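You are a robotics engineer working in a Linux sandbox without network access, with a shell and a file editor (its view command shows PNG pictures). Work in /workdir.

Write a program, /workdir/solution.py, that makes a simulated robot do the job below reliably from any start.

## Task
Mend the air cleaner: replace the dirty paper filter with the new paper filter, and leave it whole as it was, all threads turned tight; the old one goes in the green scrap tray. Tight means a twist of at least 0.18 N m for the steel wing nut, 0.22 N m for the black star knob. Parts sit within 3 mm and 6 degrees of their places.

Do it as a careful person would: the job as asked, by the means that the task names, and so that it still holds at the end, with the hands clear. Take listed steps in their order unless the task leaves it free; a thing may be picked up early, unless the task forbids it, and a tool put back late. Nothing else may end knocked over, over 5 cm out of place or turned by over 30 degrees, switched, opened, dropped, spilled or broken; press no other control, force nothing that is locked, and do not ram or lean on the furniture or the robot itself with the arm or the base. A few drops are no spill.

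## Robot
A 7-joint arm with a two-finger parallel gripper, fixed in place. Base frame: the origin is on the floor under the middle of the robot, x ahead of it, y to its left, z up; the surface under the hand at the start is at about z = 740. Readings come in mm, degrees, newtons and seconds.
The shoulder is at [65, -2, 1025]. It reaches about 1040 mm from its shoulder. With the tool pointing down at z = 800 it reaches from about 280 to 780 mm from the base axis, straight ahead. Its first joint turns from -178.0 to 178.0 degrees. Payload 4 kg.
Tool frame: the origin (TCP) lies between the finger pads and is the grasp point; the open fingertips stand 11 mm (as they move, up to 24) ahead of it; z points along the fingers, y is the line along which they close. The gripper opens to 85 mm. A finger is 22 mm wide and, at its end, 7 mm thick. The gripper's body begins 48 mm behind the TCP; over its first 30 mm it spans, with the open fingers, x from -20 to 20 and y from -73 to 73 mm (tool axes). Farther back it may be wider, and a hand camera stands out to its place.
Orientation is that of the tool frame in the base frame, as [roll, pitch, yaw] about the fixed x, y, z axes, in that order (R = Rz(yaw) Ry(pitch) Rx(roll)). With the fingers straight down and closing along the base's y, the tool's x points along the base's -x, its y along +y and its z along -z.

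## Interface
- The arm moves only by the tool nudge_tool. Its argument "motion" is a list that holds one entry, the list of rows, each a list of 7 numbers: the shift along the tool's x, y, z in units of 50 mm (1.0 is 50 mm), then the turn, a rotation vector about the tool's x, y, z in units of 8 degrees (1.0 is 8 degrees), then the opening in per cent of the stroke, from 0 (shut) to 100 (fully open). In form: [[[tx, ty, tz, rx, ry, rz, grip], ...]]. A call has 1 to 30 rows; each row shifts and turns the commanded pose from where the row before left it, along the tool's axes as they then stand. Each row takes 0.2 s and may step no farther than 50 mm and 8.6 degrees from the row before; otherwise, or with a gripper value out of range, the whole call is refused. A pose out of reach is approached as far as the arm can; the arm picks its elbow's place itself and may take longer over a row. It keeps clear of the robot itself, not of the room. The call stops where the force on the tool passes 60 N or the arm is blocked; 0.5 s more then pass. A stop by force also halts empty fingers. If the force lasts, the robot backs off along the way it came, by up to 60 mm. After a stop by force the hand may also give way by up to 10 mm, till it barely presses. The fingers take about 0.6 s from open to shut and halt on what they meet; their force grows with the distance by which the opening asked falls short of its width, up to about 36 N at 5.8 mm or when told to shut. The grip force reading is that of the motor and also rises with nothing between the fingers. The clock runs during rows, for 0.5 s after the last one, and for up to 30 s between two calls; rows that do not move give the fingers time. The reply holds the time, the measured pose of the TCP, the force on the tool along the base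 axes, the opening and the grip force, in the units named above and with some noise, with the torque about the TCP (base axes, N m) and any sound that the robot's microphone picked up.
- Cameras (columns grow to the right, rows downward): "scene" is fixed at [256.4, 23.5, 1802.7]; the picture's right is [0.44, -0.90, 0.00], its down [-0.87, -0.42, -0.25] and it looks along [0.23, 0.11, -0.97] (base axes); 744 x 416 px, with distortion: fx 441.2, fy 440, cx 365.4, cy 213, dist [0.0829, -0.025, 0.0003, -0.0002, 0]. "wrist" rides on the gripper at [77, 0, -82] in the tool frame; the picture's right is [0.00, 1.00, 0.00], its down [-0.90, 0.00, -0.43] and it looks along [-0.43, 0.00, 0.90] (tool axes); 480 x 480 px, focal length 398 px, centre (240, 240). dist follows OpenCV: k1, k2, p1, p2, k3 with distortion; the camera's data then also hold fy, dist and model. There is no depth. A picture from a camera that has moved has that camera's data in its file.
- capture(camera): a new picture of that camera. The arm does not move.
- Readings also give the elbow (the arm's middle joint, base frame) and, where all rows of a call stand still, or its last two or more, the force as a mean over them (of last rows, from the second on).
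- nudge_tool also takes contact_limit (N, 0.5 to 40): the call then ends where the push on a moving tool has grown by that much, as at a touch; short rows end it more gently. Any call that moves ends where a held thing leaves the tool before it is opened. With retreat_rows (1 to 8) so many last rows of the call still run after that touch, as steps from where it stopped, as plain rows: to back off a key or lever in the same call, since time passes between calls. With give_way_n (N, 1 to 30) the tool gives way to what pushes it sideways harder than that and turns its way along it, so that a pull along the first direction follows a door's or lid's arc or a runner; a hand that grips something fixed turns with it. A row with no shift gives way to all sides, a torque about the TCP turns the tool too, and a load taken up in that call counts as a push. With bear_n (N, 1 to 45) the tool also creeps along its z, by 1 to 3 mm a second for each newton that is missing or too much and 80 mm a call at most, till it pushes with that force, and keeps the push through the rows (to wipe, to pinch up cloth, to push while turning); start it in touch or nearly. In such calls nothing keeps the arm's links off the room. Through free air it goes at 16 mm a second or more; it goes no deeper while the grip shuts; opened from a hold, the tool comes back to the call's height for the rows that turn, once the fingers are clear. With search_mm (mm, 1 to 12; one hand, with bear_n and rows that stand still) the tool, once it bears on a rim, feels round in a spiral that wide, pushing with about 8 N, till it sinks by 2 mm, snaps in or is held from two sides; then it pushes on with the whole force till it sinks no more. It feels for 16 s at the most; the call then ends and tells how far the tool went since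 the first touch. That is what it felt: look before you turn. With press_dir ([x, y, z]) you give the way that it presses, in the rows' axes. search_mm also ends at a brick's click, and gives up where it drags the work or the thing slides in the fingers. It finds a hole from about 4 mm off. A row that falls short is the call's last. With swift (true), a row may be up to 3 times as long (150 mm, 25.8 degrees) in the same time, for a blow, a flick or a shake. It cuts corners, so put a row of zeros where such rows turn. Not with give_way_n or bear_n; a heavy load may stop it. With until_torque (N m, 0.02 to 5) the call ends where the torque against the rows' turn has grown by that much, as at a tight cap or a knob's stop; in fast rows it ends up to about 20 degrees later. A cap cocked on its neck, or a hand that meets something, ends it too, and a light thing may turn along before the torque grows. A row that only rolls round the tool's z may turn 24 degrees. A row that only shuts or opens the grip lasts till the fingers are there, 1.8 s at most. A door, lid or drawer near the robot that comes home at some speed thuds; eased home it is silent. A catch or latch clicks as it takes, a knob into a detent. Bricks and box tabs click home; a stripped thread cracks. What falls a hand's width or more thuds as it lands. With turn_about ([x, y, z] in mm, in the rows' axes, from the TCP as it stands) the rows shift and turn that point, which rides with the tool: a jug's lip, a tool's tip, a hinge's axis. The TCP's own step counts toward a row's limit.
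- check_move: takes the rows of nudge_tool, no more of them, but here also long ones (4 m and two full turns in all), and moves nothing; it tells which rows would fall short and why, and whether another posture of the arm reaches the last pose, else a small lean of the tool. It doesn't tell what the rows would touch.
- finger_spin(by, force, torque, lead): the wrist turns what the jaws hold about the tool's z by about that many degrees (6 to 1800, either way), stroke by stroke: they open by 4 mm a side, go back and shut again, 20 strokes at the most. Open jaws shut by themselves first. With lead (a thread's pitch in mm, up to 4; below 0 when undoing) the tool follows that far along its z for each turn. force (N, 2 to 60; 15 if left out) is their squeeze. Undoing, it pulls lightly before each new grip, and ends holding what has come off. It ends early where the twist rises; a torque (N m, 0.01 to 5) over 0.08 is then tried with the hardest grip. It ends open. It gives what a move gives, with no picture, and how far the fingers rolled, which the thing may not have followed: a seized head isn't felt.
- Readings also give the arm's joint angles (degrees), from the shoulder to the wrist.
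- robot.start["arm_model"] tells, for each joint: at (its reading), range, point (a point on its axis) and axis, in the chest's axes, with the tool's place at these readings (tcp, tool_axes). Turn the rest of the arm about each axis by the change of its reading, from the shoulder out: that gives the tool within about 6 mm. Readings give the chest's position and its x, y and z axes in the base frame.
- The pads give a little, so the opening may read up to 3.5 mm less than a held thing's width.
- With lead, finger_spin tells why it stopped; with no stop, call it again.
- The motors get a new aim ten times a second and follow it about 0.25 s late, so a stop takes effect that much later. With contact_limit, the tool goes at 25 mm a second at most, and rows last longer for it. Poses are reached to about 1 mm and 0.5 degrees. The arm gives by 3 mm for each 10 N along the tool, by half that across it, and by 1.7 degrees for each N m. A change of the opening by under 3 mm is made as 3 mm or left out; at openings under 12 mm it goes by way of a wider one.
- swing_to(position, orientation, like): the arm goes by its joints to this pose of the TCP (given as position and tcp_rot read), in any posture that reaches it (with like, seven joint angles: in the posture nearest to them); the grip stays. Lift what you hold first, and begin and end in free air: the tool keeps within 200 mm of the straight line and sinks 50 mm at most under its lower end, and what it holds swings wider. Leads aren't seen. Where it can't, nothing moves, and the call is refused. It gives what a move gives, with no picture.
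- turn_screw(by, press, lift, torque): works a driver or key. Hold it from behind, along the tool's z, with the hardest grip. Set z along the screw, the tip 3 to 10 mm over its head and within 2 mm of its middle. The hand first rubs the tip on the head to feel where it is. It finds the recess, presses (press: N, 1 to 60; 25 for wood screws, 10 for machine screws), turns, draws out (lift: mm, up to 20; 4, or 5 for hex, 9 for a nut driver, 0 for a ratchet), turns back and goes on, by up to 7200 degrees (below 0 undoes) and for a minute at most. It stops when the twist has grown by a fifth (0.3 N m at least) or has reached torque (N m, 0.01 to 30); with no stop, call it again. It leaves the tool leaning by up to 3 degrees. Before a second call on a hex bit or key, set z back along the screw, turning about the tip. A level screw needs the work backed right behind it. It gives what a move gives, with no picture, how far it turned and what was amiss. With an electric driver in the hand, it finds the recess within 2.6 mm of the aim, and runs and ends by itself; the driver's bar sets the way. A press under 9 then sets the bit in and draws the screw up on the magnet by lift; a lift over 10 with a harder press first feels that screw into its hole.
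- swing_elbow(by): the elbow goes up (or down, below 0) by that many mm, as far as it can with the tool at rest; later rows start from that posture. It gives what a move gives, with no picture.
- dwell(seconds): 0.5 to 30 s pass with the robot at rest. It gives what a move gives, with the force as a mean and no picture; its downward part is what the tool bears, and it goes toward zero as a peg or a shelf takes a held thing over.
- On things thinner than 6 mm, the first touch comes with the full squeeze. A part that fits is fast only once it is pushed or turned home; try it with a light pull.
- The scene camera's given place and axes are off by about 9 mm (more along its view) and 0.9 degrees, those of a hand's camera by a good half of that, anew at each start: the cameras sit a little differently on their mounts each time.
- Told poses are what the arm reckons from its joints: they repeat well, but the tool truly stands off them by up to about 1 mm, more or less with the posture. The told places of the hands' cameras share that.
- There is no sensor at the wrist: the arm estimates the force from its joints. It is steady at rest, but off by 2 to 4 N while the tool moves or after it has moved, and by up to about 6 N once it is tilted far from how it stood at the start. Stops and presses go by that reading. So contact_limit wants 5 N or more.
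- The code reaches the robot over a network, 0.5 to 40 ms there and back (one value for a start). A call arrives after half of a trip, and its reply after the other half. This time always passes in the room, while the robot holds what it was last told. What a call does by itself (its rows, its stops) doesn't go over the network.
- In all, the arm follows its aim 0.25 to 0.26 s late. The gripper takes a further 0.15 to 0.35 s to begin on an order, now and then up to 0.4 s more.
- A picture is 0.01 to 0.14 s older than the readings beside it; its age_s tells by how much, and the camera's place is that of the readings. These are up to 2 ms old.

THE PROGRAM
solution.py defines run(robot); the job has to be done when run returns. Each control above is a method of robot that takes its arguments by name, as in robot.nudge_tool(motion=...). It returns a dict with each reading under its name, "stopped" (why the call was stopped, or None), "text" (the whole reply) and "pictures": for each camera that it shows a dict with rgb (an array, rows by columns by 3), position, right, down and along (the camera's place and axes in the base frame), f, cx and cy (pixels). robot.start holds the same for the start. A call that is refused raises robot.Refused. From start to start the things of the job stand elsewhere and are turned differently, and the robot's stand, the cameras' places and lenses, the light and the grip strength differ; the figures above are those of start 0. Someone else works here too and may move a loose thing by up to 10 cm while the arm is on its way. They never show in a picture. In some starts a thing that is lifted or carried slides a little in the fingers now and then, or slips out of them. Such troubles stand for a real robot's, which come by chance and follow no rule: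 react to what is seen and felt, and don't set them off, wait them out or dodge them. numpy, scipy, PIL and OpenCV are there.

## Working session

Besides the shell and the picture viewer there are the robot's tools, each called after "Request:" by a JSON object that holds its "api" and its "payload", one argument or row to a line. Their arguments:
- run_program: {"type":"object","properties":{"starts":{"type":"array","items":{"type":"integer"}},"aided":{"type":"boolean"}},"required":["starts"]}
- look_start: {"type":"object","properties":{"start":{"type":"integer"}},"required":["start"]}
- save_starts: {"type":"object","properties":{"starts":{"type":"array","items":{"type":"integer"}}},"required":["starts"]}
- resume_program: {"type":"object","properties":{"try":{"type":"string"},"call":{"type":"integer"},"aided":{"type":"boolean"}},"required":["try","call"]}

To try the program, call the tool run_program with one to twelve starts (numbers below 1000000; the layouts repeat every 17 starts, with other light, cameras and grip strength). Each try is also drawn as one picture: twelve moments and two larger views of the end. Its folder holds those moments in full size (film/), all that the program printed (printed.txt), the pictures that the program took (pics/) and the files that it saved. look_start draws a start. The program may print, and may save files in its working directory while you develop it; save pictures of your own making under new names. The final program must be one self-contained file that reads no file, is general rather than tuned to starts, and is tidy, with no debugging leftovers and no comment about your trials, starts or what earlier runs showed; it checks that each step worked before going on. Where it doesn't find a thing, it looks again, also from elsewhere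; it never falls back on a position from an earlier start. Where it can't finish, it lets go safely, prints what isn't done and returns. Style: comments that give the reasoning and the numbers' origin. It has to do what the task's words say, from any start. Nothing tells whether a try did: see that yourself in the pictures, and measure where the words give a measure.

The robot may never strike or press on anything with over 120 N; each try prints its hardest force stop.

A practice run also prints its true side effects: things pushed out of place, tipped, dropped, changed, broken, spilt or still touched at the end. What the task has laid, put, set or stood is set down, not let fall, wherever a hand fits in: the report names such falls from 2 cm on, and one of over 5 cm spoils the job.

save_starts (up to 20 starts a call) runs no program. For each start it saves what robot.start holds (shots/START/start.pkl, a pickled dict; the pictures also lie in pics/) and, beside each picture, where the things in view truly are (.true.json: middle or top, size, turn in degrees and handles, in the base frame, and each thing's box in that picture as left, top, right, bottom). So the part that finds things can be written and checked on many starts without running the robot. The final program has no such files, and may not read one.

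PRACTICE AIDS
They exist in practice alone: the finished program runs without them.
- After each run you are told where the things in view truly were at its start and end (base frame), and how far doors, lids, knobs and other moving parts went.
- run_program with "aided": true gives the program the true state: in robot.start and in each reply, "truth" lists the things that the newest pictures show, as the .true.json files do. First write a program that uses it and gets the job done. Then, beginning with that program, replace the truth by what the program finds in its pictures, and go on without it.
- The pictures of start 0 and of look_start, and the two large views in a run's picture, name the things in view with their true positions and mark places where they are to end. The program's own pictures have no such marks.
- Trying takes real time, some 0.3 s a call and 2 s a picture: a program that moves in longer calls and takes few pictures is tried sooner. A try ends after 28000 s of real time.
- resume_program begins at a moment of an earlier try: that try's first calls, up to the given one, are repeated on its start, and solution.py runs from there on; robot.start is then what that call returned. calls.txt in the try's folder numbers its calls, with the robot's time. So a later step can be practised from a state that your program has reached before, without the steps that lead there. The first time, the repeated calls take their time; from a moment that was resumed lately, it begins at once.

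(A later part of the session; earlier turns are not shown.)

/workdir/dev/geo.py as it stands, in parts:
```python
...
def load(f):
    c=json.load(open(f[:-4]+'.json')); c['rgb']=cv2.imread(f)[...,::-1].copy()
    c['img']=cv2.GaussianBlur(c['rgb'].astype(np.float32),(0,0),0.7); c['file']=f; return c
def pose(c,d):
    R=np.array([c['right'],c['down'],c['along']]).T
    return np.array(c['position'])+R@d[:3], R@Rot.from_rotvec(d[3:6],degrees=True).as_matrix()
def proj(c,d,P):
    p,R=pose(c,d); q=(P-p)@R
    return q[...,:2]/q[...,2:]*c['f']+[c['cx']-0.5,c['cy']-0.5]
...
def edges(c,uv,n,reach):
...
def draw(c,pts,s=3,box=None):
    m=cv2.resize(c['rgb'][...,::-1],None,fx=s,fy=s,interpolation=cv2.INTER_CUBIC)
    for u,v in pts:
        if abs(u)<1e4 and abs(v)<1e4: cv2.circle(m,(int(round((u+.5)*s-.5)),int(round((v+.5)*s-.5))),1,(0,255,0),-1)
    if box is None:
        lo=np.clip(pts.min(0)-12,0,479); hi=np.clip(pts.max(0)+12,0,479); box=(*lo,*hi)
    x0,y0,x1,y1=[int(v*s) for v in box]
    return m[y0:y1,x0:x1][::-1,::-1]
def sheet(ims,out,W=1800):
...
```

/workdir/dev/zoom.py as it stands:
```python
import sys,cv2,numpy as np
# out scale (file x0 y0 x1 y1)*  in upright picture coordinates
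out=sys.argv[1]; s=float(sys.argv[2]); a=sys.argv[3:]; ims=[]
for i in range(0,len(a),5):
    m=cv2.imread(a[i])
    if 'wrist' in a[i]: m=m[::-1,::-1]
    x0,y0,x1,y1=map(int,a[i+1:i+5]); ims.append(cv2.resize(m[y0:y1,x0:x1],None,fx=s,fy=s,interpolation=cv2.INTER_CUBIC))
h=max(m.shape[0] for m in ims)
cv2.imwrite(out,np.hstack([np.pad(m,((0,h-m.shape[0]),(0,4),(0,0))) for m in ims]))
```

View /workdir/pics/m1.png

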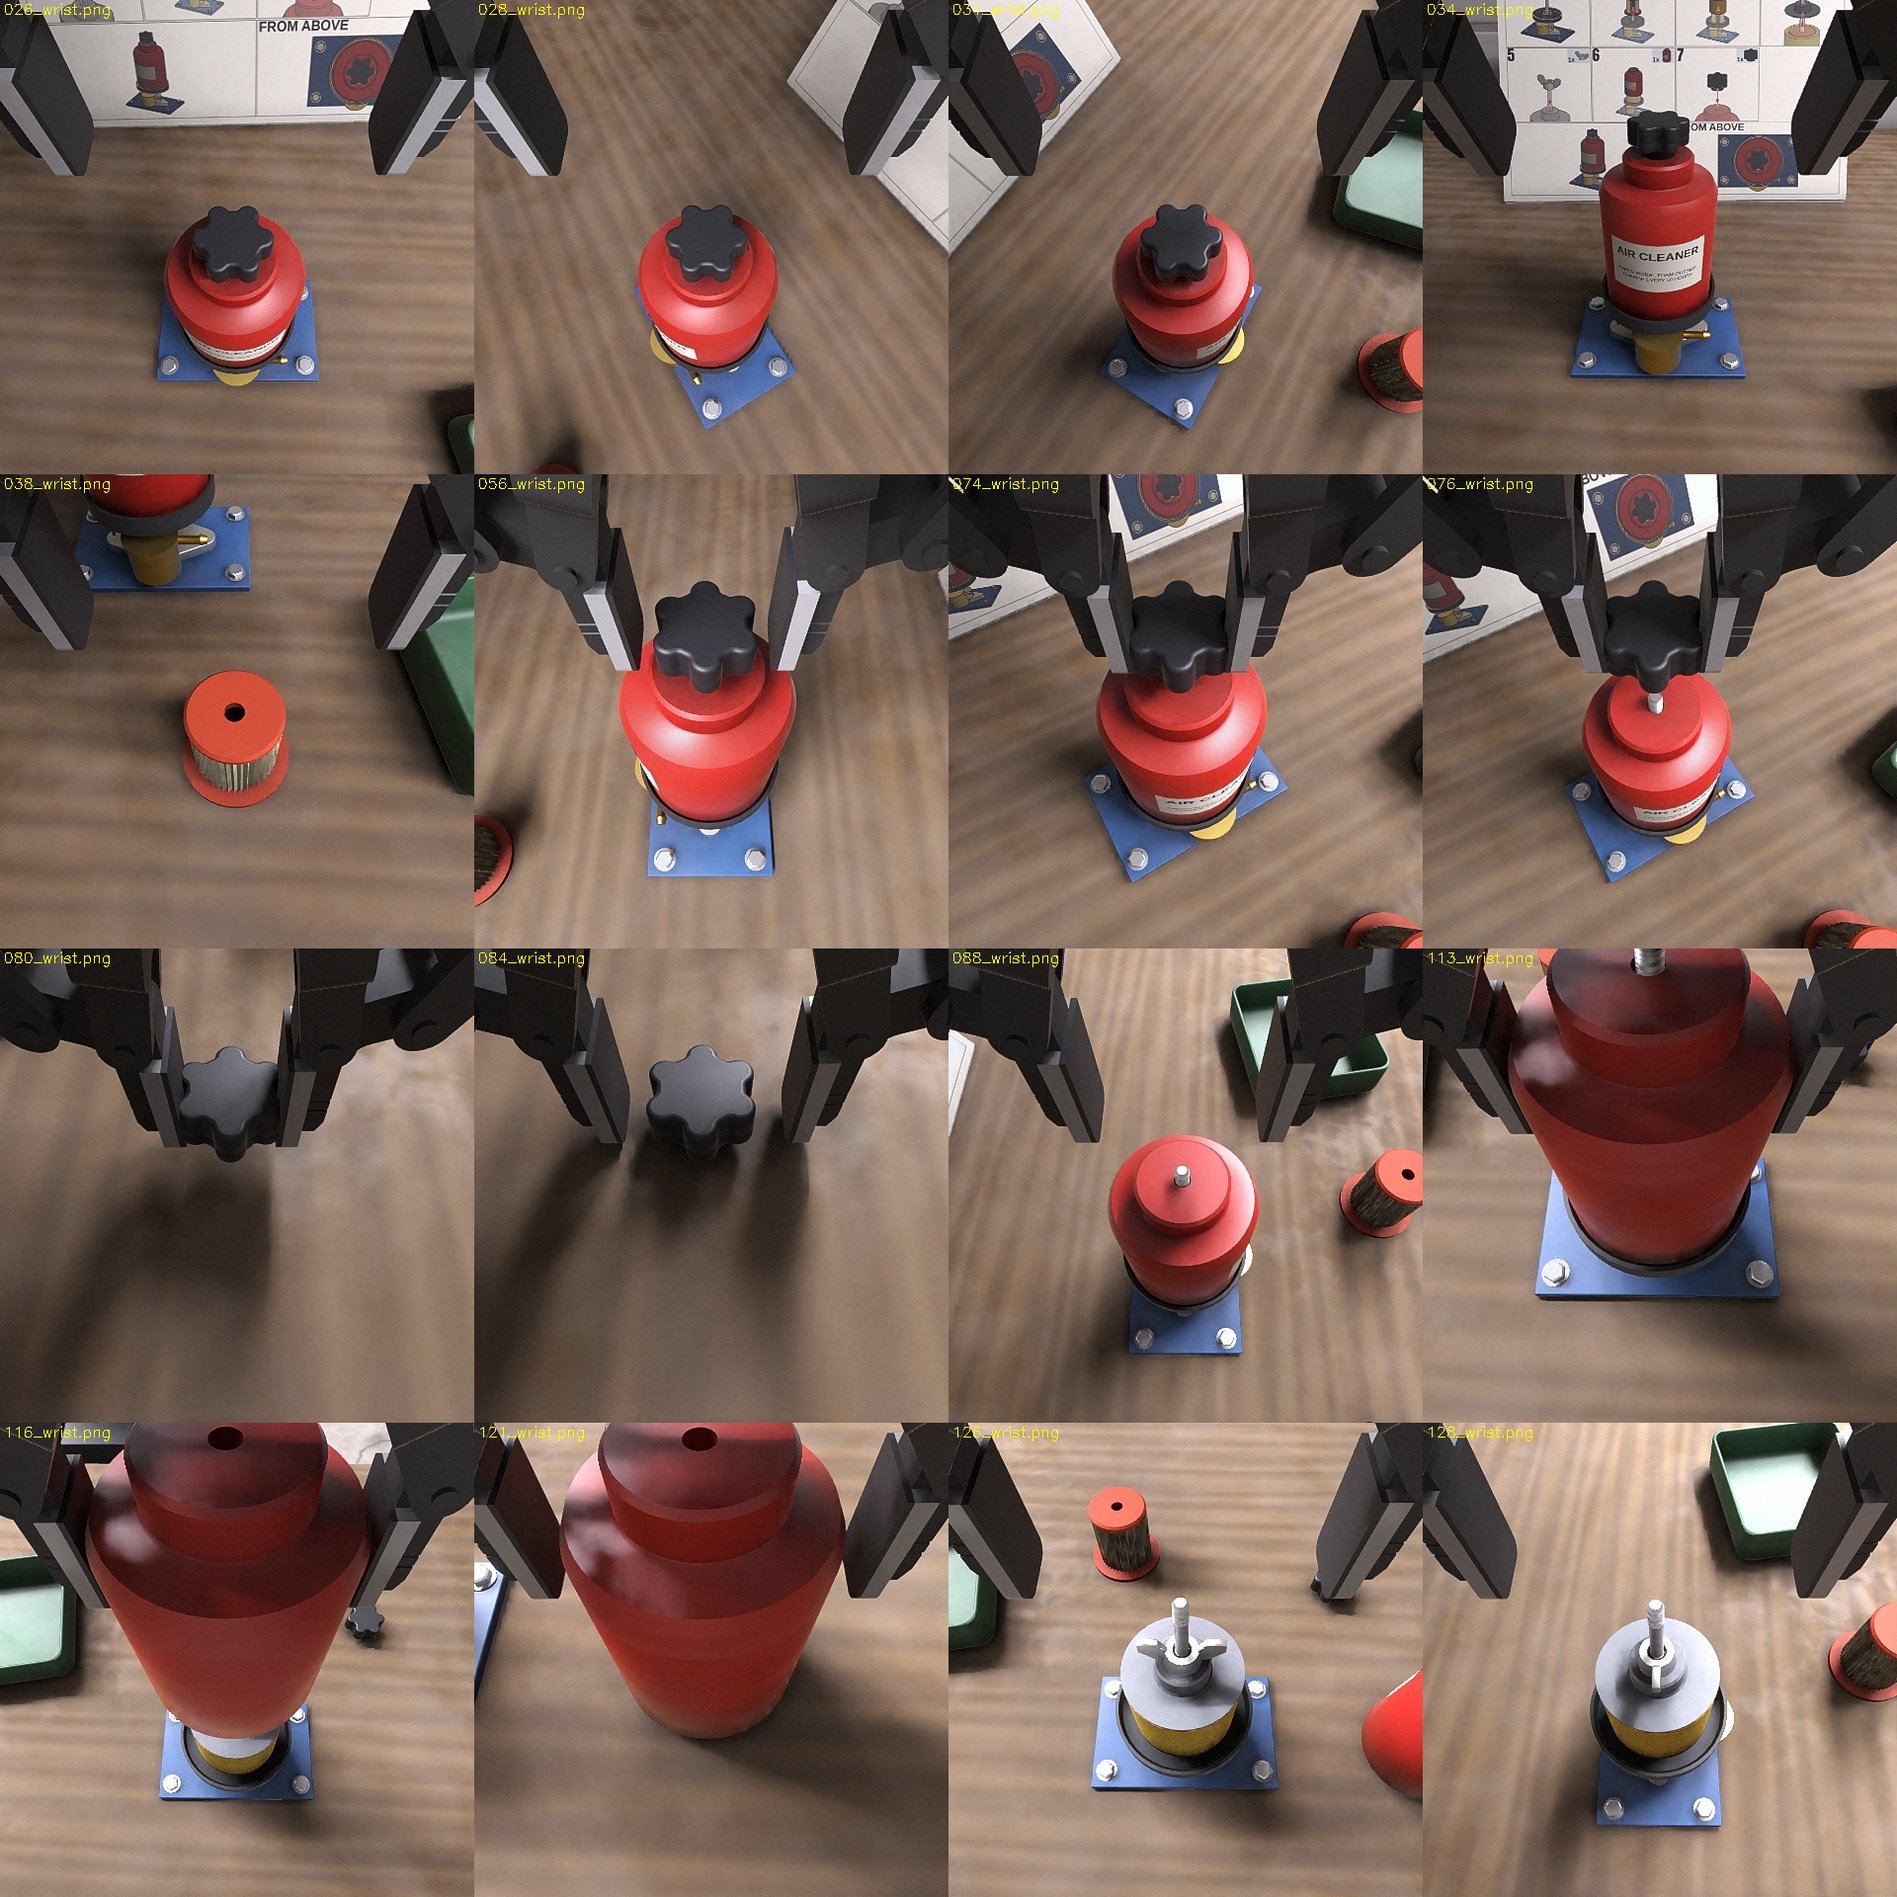

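View /workdir/pics/m2.png

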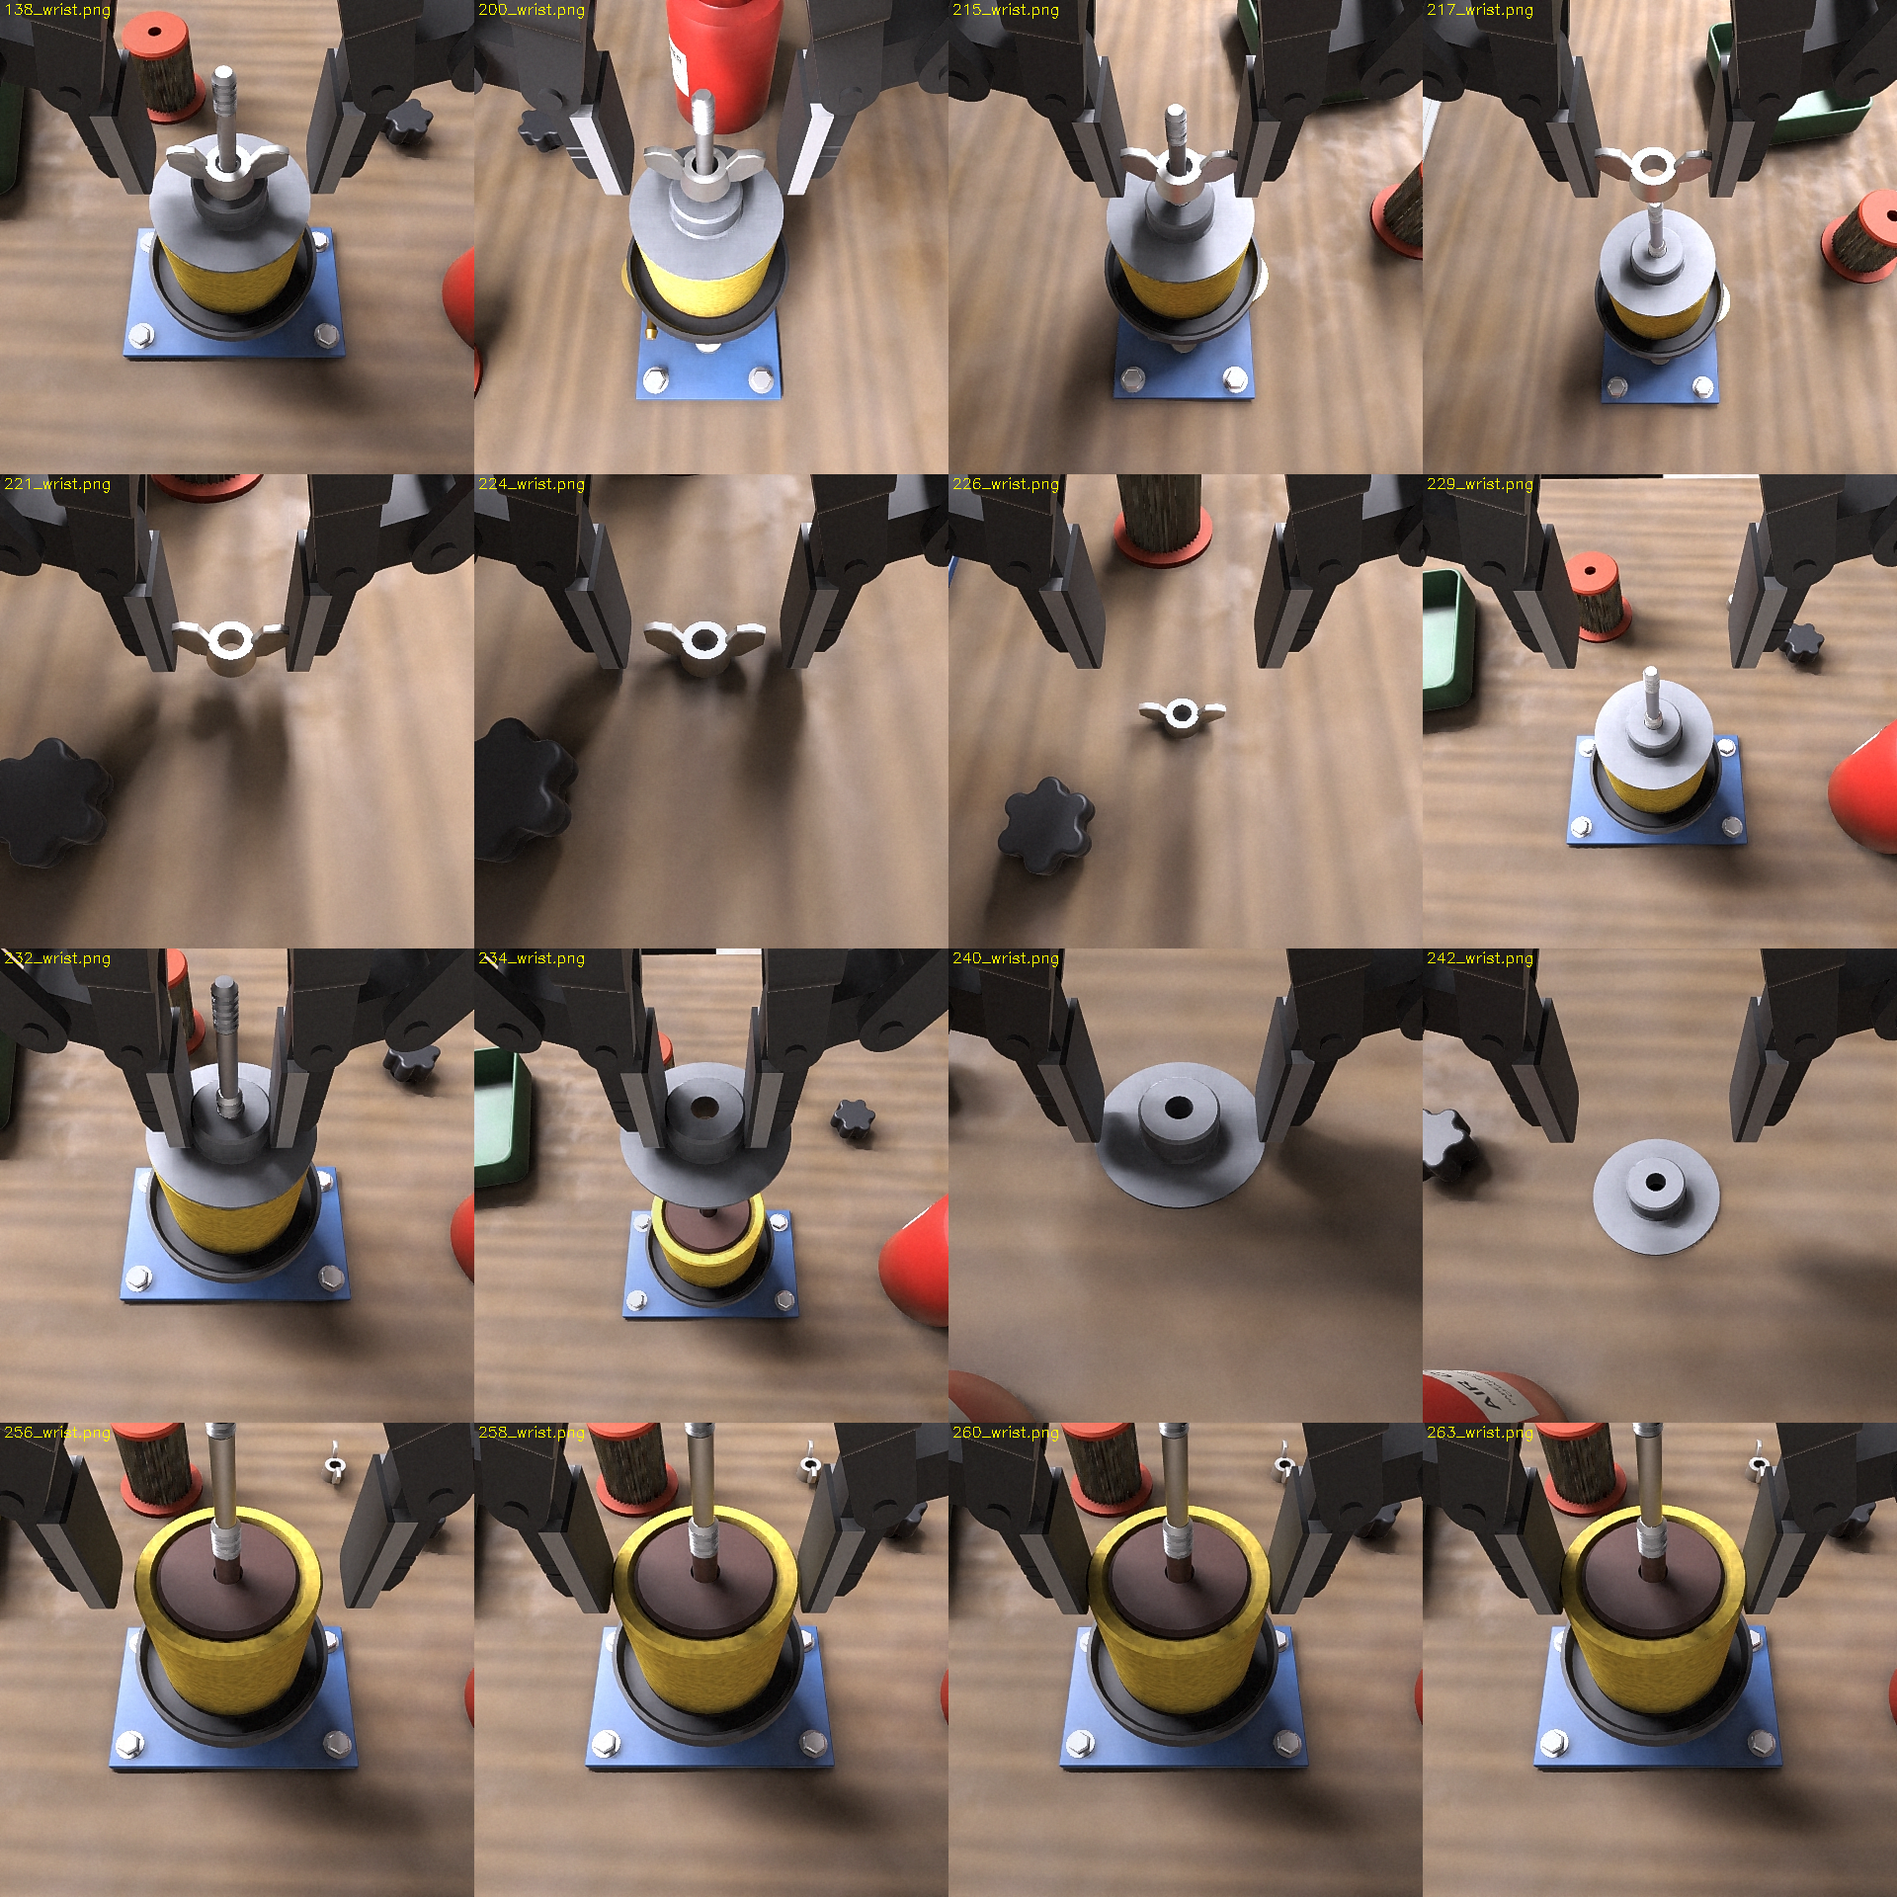

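View /workdir/pics/m3.png

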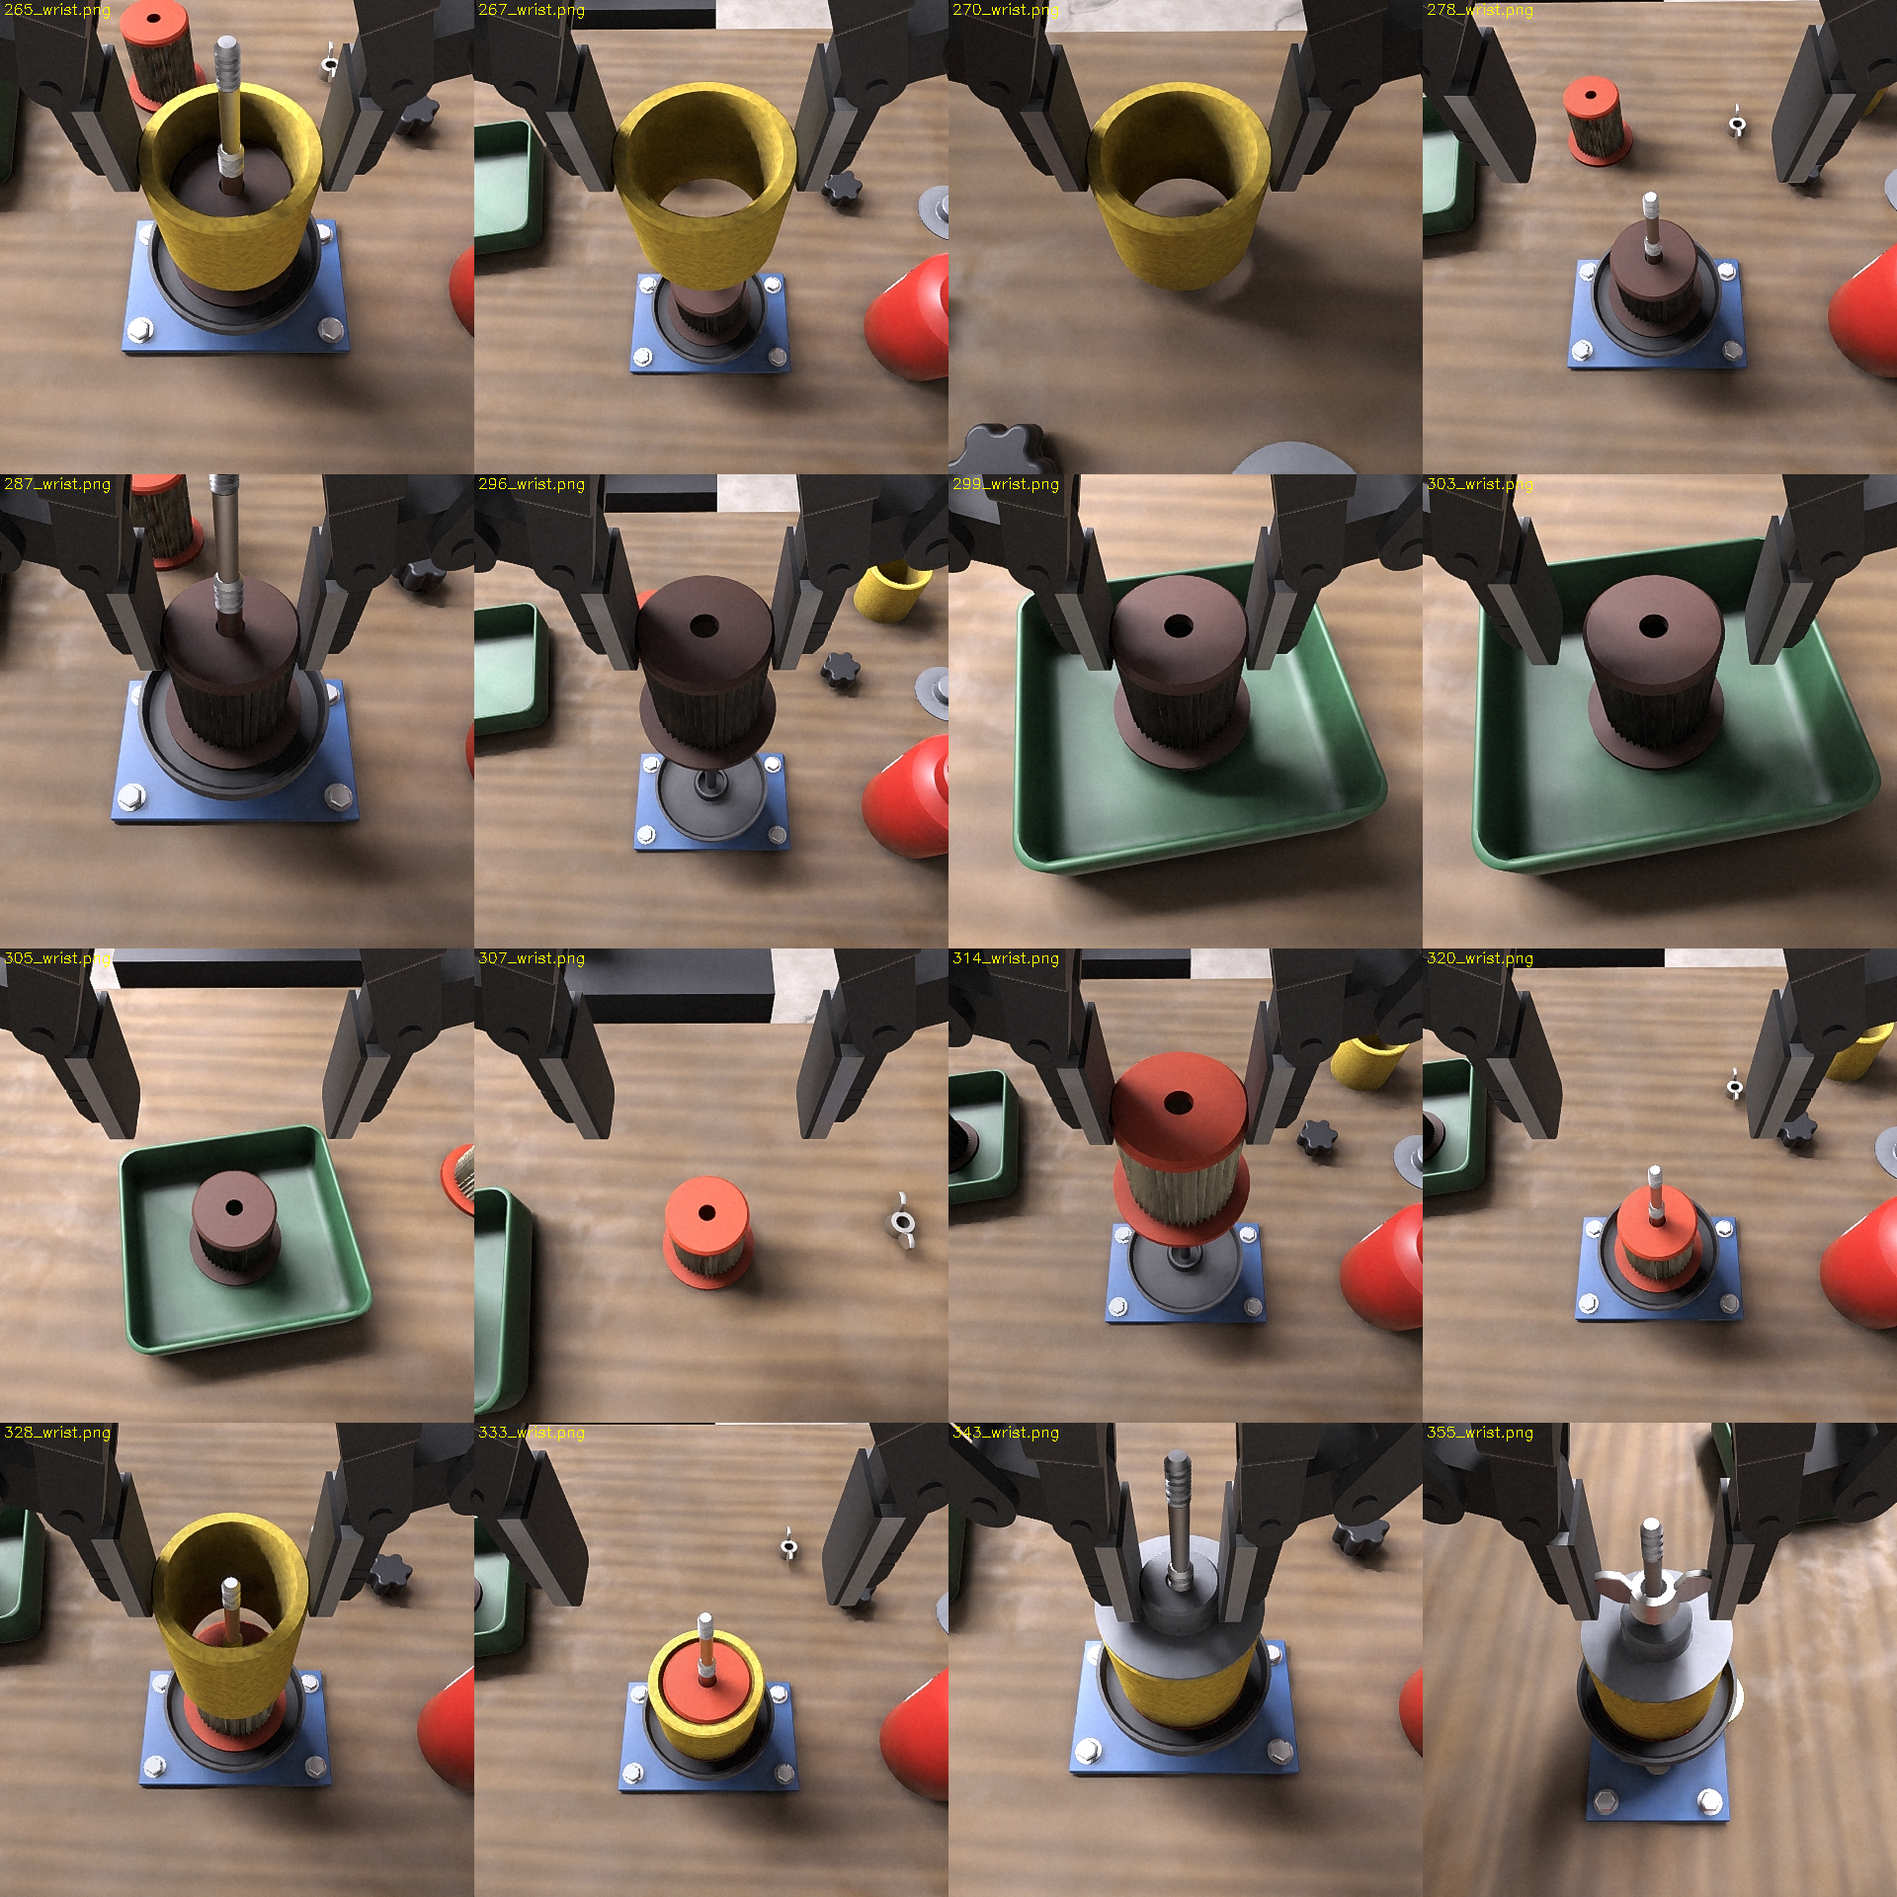

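```bash
cd /workdir && R=runs; python dev/zoom.py pics/z1.png 3.5 $R/002_start0/pics/034_wrist.png 140 100 340 390 $R/006_start0/pics/131_wrist.png 130 130 350 420; python dev/zoom.py pics/z2.png 5 $R/007_start0/pics/224_wrist.png 160 120 310 230 $R/005_start0/pics/084_wrist.png 165 85 305 225; cat $R/006_start0/pics/131_wrist.json
```

```text
{"position": [341.8, 209.0, 945.4], "right": [-0.0028, 1.0, -0.0004], "down": [0.4164, 0.0015, 0.9092], "along": [0.9092, 0.0024, -0.4164], "f": 398.5, "cx": 240.0, "cy": 240.0, "age_s": 0.018}
```

View /workdir/pics/z1.png

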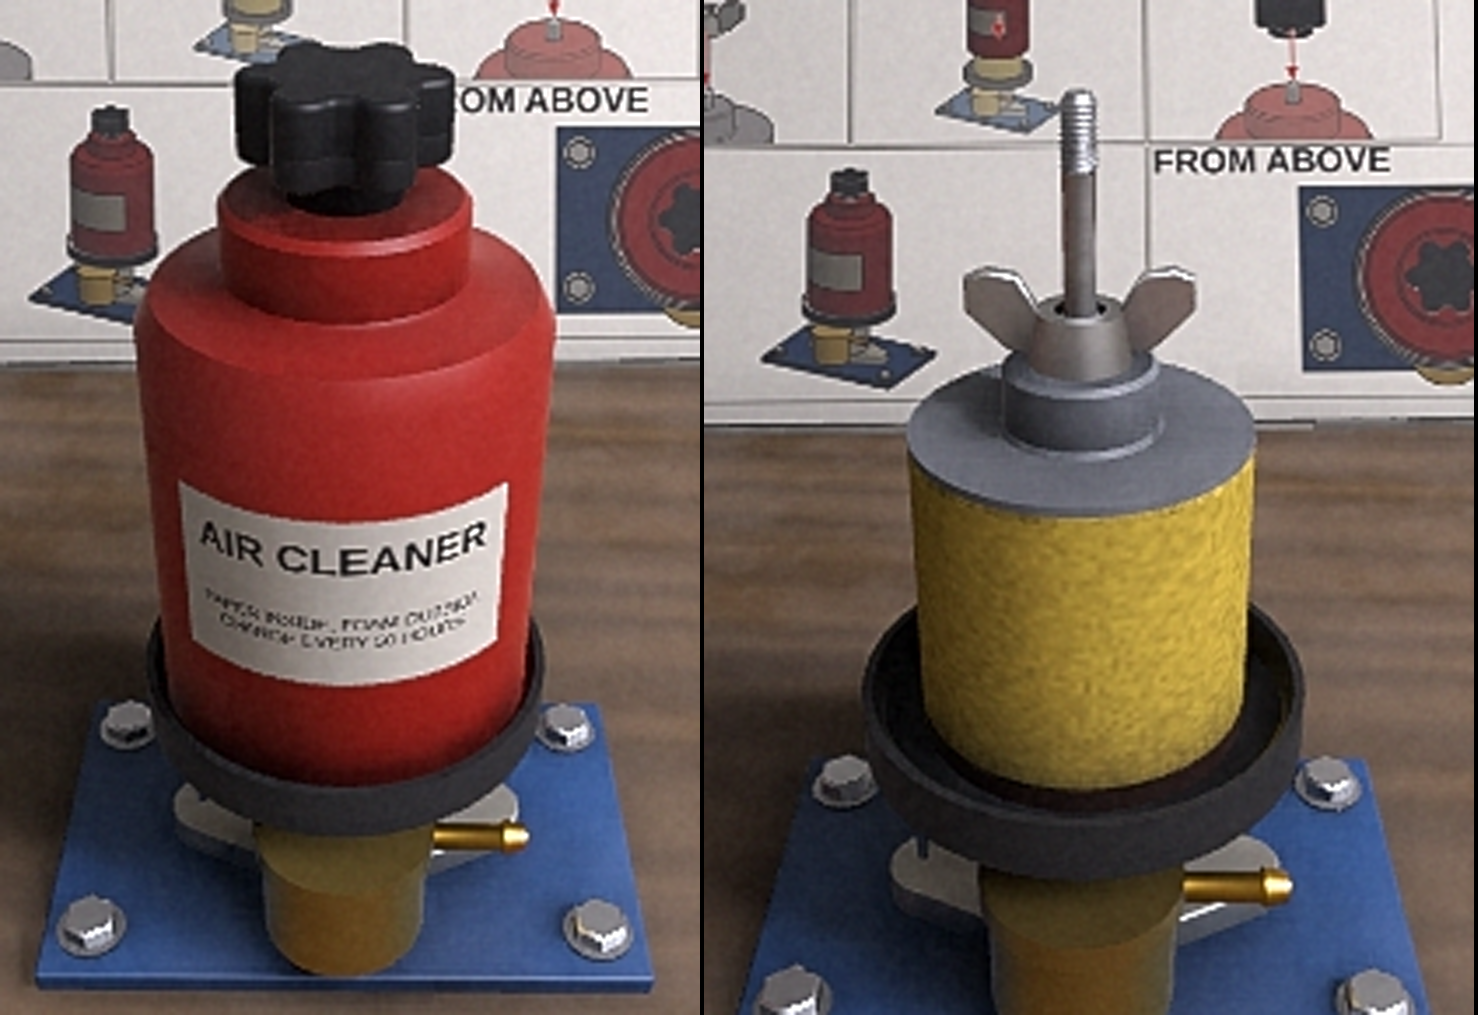

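View /workdir/pics/z2.png

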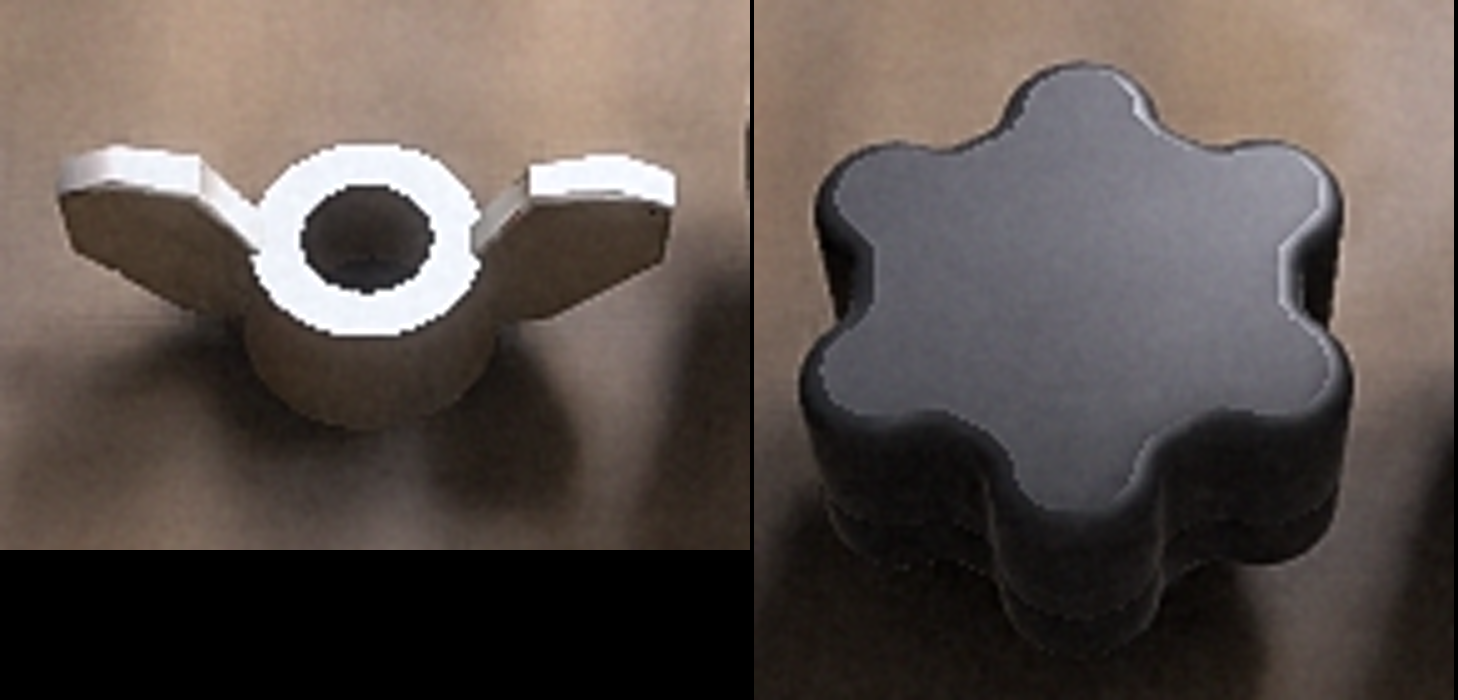

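```bash
cd /workdir && cat > dev/dims.py <<'E'
import sys; sys.path.insert(0,'dev')
from geo import *
def L(r,n): return load(f'runs/{r:03d}_start0/pics/{n:03d}_wrist.png')
A=np.radians(np.arange(0,360,5.)); 
def circ(c,r,z): return np.c_[c[0]+r*np.cos(A),c[1]+r*np.sin(A),A*0+z], np.c_[-np.sin(A),np.cos(A),A*0]
def sil(c,cam,r0,z0,r1,z1,n=12):
    v=cam[:2]-c; D=np.linalg.norm(v); a=np.arctan2(v[1],v[0]); k=(r1-r0)/(z1-z0)
    q=(r0+k*(cam[2]-z0))/D
    if abs(q)>=1: q=np.sign(q)*.999
    P=[];T=[]
    for s in(-1,1):
        b=a+s*np.arccos(q); f=np.linspace(.08,.92,n); r=r0+(r1-r0)*f
        P.append(np.c_[c[0]+r*np.cos(b),c[1]+r*np.sin(b),z0+(z1-z0)*f]); T.append(np.tile([k*np.cos(b),k*np.sin(b),1],(n,1)))
    return np.vstack(P),np.vstack(T)
def plate(c,cam,a,b,z):
    P=[];T=[]
    for n,h,w in(((1,0),a,b),((-1,0),a,b),((0,1),b,a),((0,-1),b,a)):
        n=np.array(n,float); t=np.array([-n[1],n[0]]); s=np.linspace(-.95,.95,20)
        zz=740 if (cam[:2]-c)@n>h else z
        P.append(np.c_[c+n*h+s[:,None]*t*w,s*0+zz]); T.append(np.tile([*t,0],(20,1)))
    return np.vstack(P),np.vstack(T)
def vis(P,cam,c,prof):
    d=cam-P; d/=np.linalg.norm(d,axis=1)[:,None]; Q=P[:,None]+d[:,None]*np.arange(1,220,1.5)[None,:,None]
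    R=np.interp(Q[...,2],[p[1] for p in prof],[p[0] for p in prof],0,0)
    return ~(np.hypot(Q[...,0]-c[0],Q[...,1]-c[1])<R-.3).any(1)
def fingers(c,w):
    pc,Rc=pose(c,np.zeros(6)); M=np.array([[0,1,0],[-.9037,0,-.4282],[-.4282,0,.9037]]).T
    Rt=Rc@M.T; pt=pc-Rt@np.array([76.6,0,-81.5]); m=np.zeros((480,480),np.uint8)
    tp=np.interp(w,[0,17,30.4,42.4,55.1,68.4,85.3],[24.1,24.1,23.6,22.3,20.2,16.7,10.9])
    for s in(-1,1):
        for box in(((-13,13),(w/2-2,w/2+16),(tp+2,tp-40)),((-22,22),(w/2+2,75),(tp-20,tp-60))):
            Q=np.array([[x,s*y,z] for x in box[0] for y in box[1] for z in box[2]])@Rt.T+pt
            cv2.fillConvexPoly(m,cv2.convexHull(proj(c,np.zeros(6),Q).astype(np.int32)),1)
    return m
def solve(p,free,items,reaches=(8,6,4,3,2,2),show=None):
    for reach in reaches:
        obs=[]
        for c,fn,w in items:
            d=np.array([p[k] for k in D]); cam=pose(c,d)[0]
            P,T,ok=fn(p,cam,True); uv=proj(c,d,P); t=proj(c,d,P+.1*T)-uv; t/=np.linalg.norm(t,axis=1)[:,None]; n=np.c_[-t[:,1],t[:,0]]
            o,wt=edges(c,uv,n,reach); i=np.clip(uv.round().astype(int),0,479); wt=wt*ok*(fingers(c,w)[i[:,1],i[:,0]]==0)
            obs.append((uv+n*o[:,None],n,wt))
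        def res(x):
            q=dict(p); q.update(zip(free,x)); d=np.array([q[k] for k in D]); out=[]
            for (c,fn,w),(uv,n,wt) in zip(items,obs): out.append(wt*((proj(c,d,fn(q,pose(c,d)[0],False)[0])-uv)*n).sum(1))
            return np.r_[np.concatenate(out),0.01*(x-x0)]
        x0=np.array([p[k] for k in free]); s=least_squares(res,x0,loss='cauchy',f_scale=max(.5,reach/5)); p.update(zip(free,s.x))
    r=res(s.x); print('med',np.median(abs(r[r!=0])).round(2),{k:round(p[k],2) for k in free})
    if show:
        ims=[]
        for (c,fn,w),o in zip(items,obs):
            d=np.array([p[k] for k in D]); uv=proj(c,d,fn(p,pose(c,d)[0],False)[0]); ims.append(draw(c,uv[o[2]>0],2))
        sheet(ims,show)
D=['d0','d1','d2','d3','d4','d5']
def mk(parts,prof,cx='x',cy='y'):
    def fn(p,cam,v):
        c=np.array([p[cx],p[cy]]); g=lambda k:p[k] if isinstance(k,str) else k; o=[]
        for f in parts:
            if f[0]=='c': o.append(circ(c,*map(g,f[1:])))
            if f[0]=='s': o.append(sil(c,cam,*map(g,f[1:])))
            if f[0]=='p': o.append(plate(c,cam,p['a'],p['b'],p['zp']))
        P=np.vstack([a for a,b in o]); T=np.vstack([b for a,b in o])
        return P,T,(vis(P,cam,c,[(g(r),g(z)) for r,z in prof]) if v else None)
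    return fn
if __name__=='__main__':
    p=dict(zip(D,[0.]*6),x=550.,y=210.,a=38.,b=60.,zp=744.,rr=29.,zr=848.,rb=13.,zb=858.5,rf=22.,zf=846.,rc=36.,zc=868.,rd=40.,zd=795.)
    base=[(20,740),(20,783),('rd',783.1),('rd','zd')]
    ret=mk([('p',),('c','rr','zr')],base+[(29,796),(29,846),('rr','zr'),(13,848.5),(13,859)])
    fil=mk([('p',),('c','rf','zf')],base+[(22,796),(22,846)])
    cov=mk([('p',),('s','rc',800,'rc',862)],base+[(36,796),(36,868),(20,882),(20,894),(17,895),(17,914)])
    items=[(L(6,126),ret,85),(L(6,128),ret,85),(L(6,131),ret,85),(L(7,229),ret,55),(L(7,217),ret,37),(L(7,138),ret,48),(L(7,200),ret,48),(L(7,232),ret,27),
      (L(8,278),fil,85),(L(10,320),fil,62),(L(10,287),fil,44),(L(2,26),cov,85),(L(2,28),cov,85),(L(2,31),cov,85),(L(2,34),cov,85),(L(5,88),cov,50)]
    solve(p,D[:2]+['a','b'],items,(10,8,6))
    solve(p,D+['x','y','a','b','zp','rr','zr','rf','zf','rc'],items,show='pics/d1.png')
    json.dump(p,open('dev/p.json','w'))
E
python dev/dims.py
```

```text
med 0.97 {'d0': np.float64(-1.08), 'd1': np.float64(3.49), 'a': np.float64(37.79), 'b': np.float64(60.76)}
med 0.24 {'d0': np.float64(-2.49), 'd1': np.float64(3.36), 'd2': np.float64(-3.01), 'd3': np.float64(-0.09), 'd4': np.float64(0.37), 'd5': np.float64(0.11), 'x': np.float64(549.54), 'y': np.float64(209.73), 'a': np.float64(39.68), 'b': np.float64(61.34), 'zp': np.float64(745.49), 'rr': np.float64(29.15), 'zr': np.float64(847.23), 'rf': np.float64(20.79), 'zf': np.float64(846.71), 'rc': np.float64(36.26)}
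```

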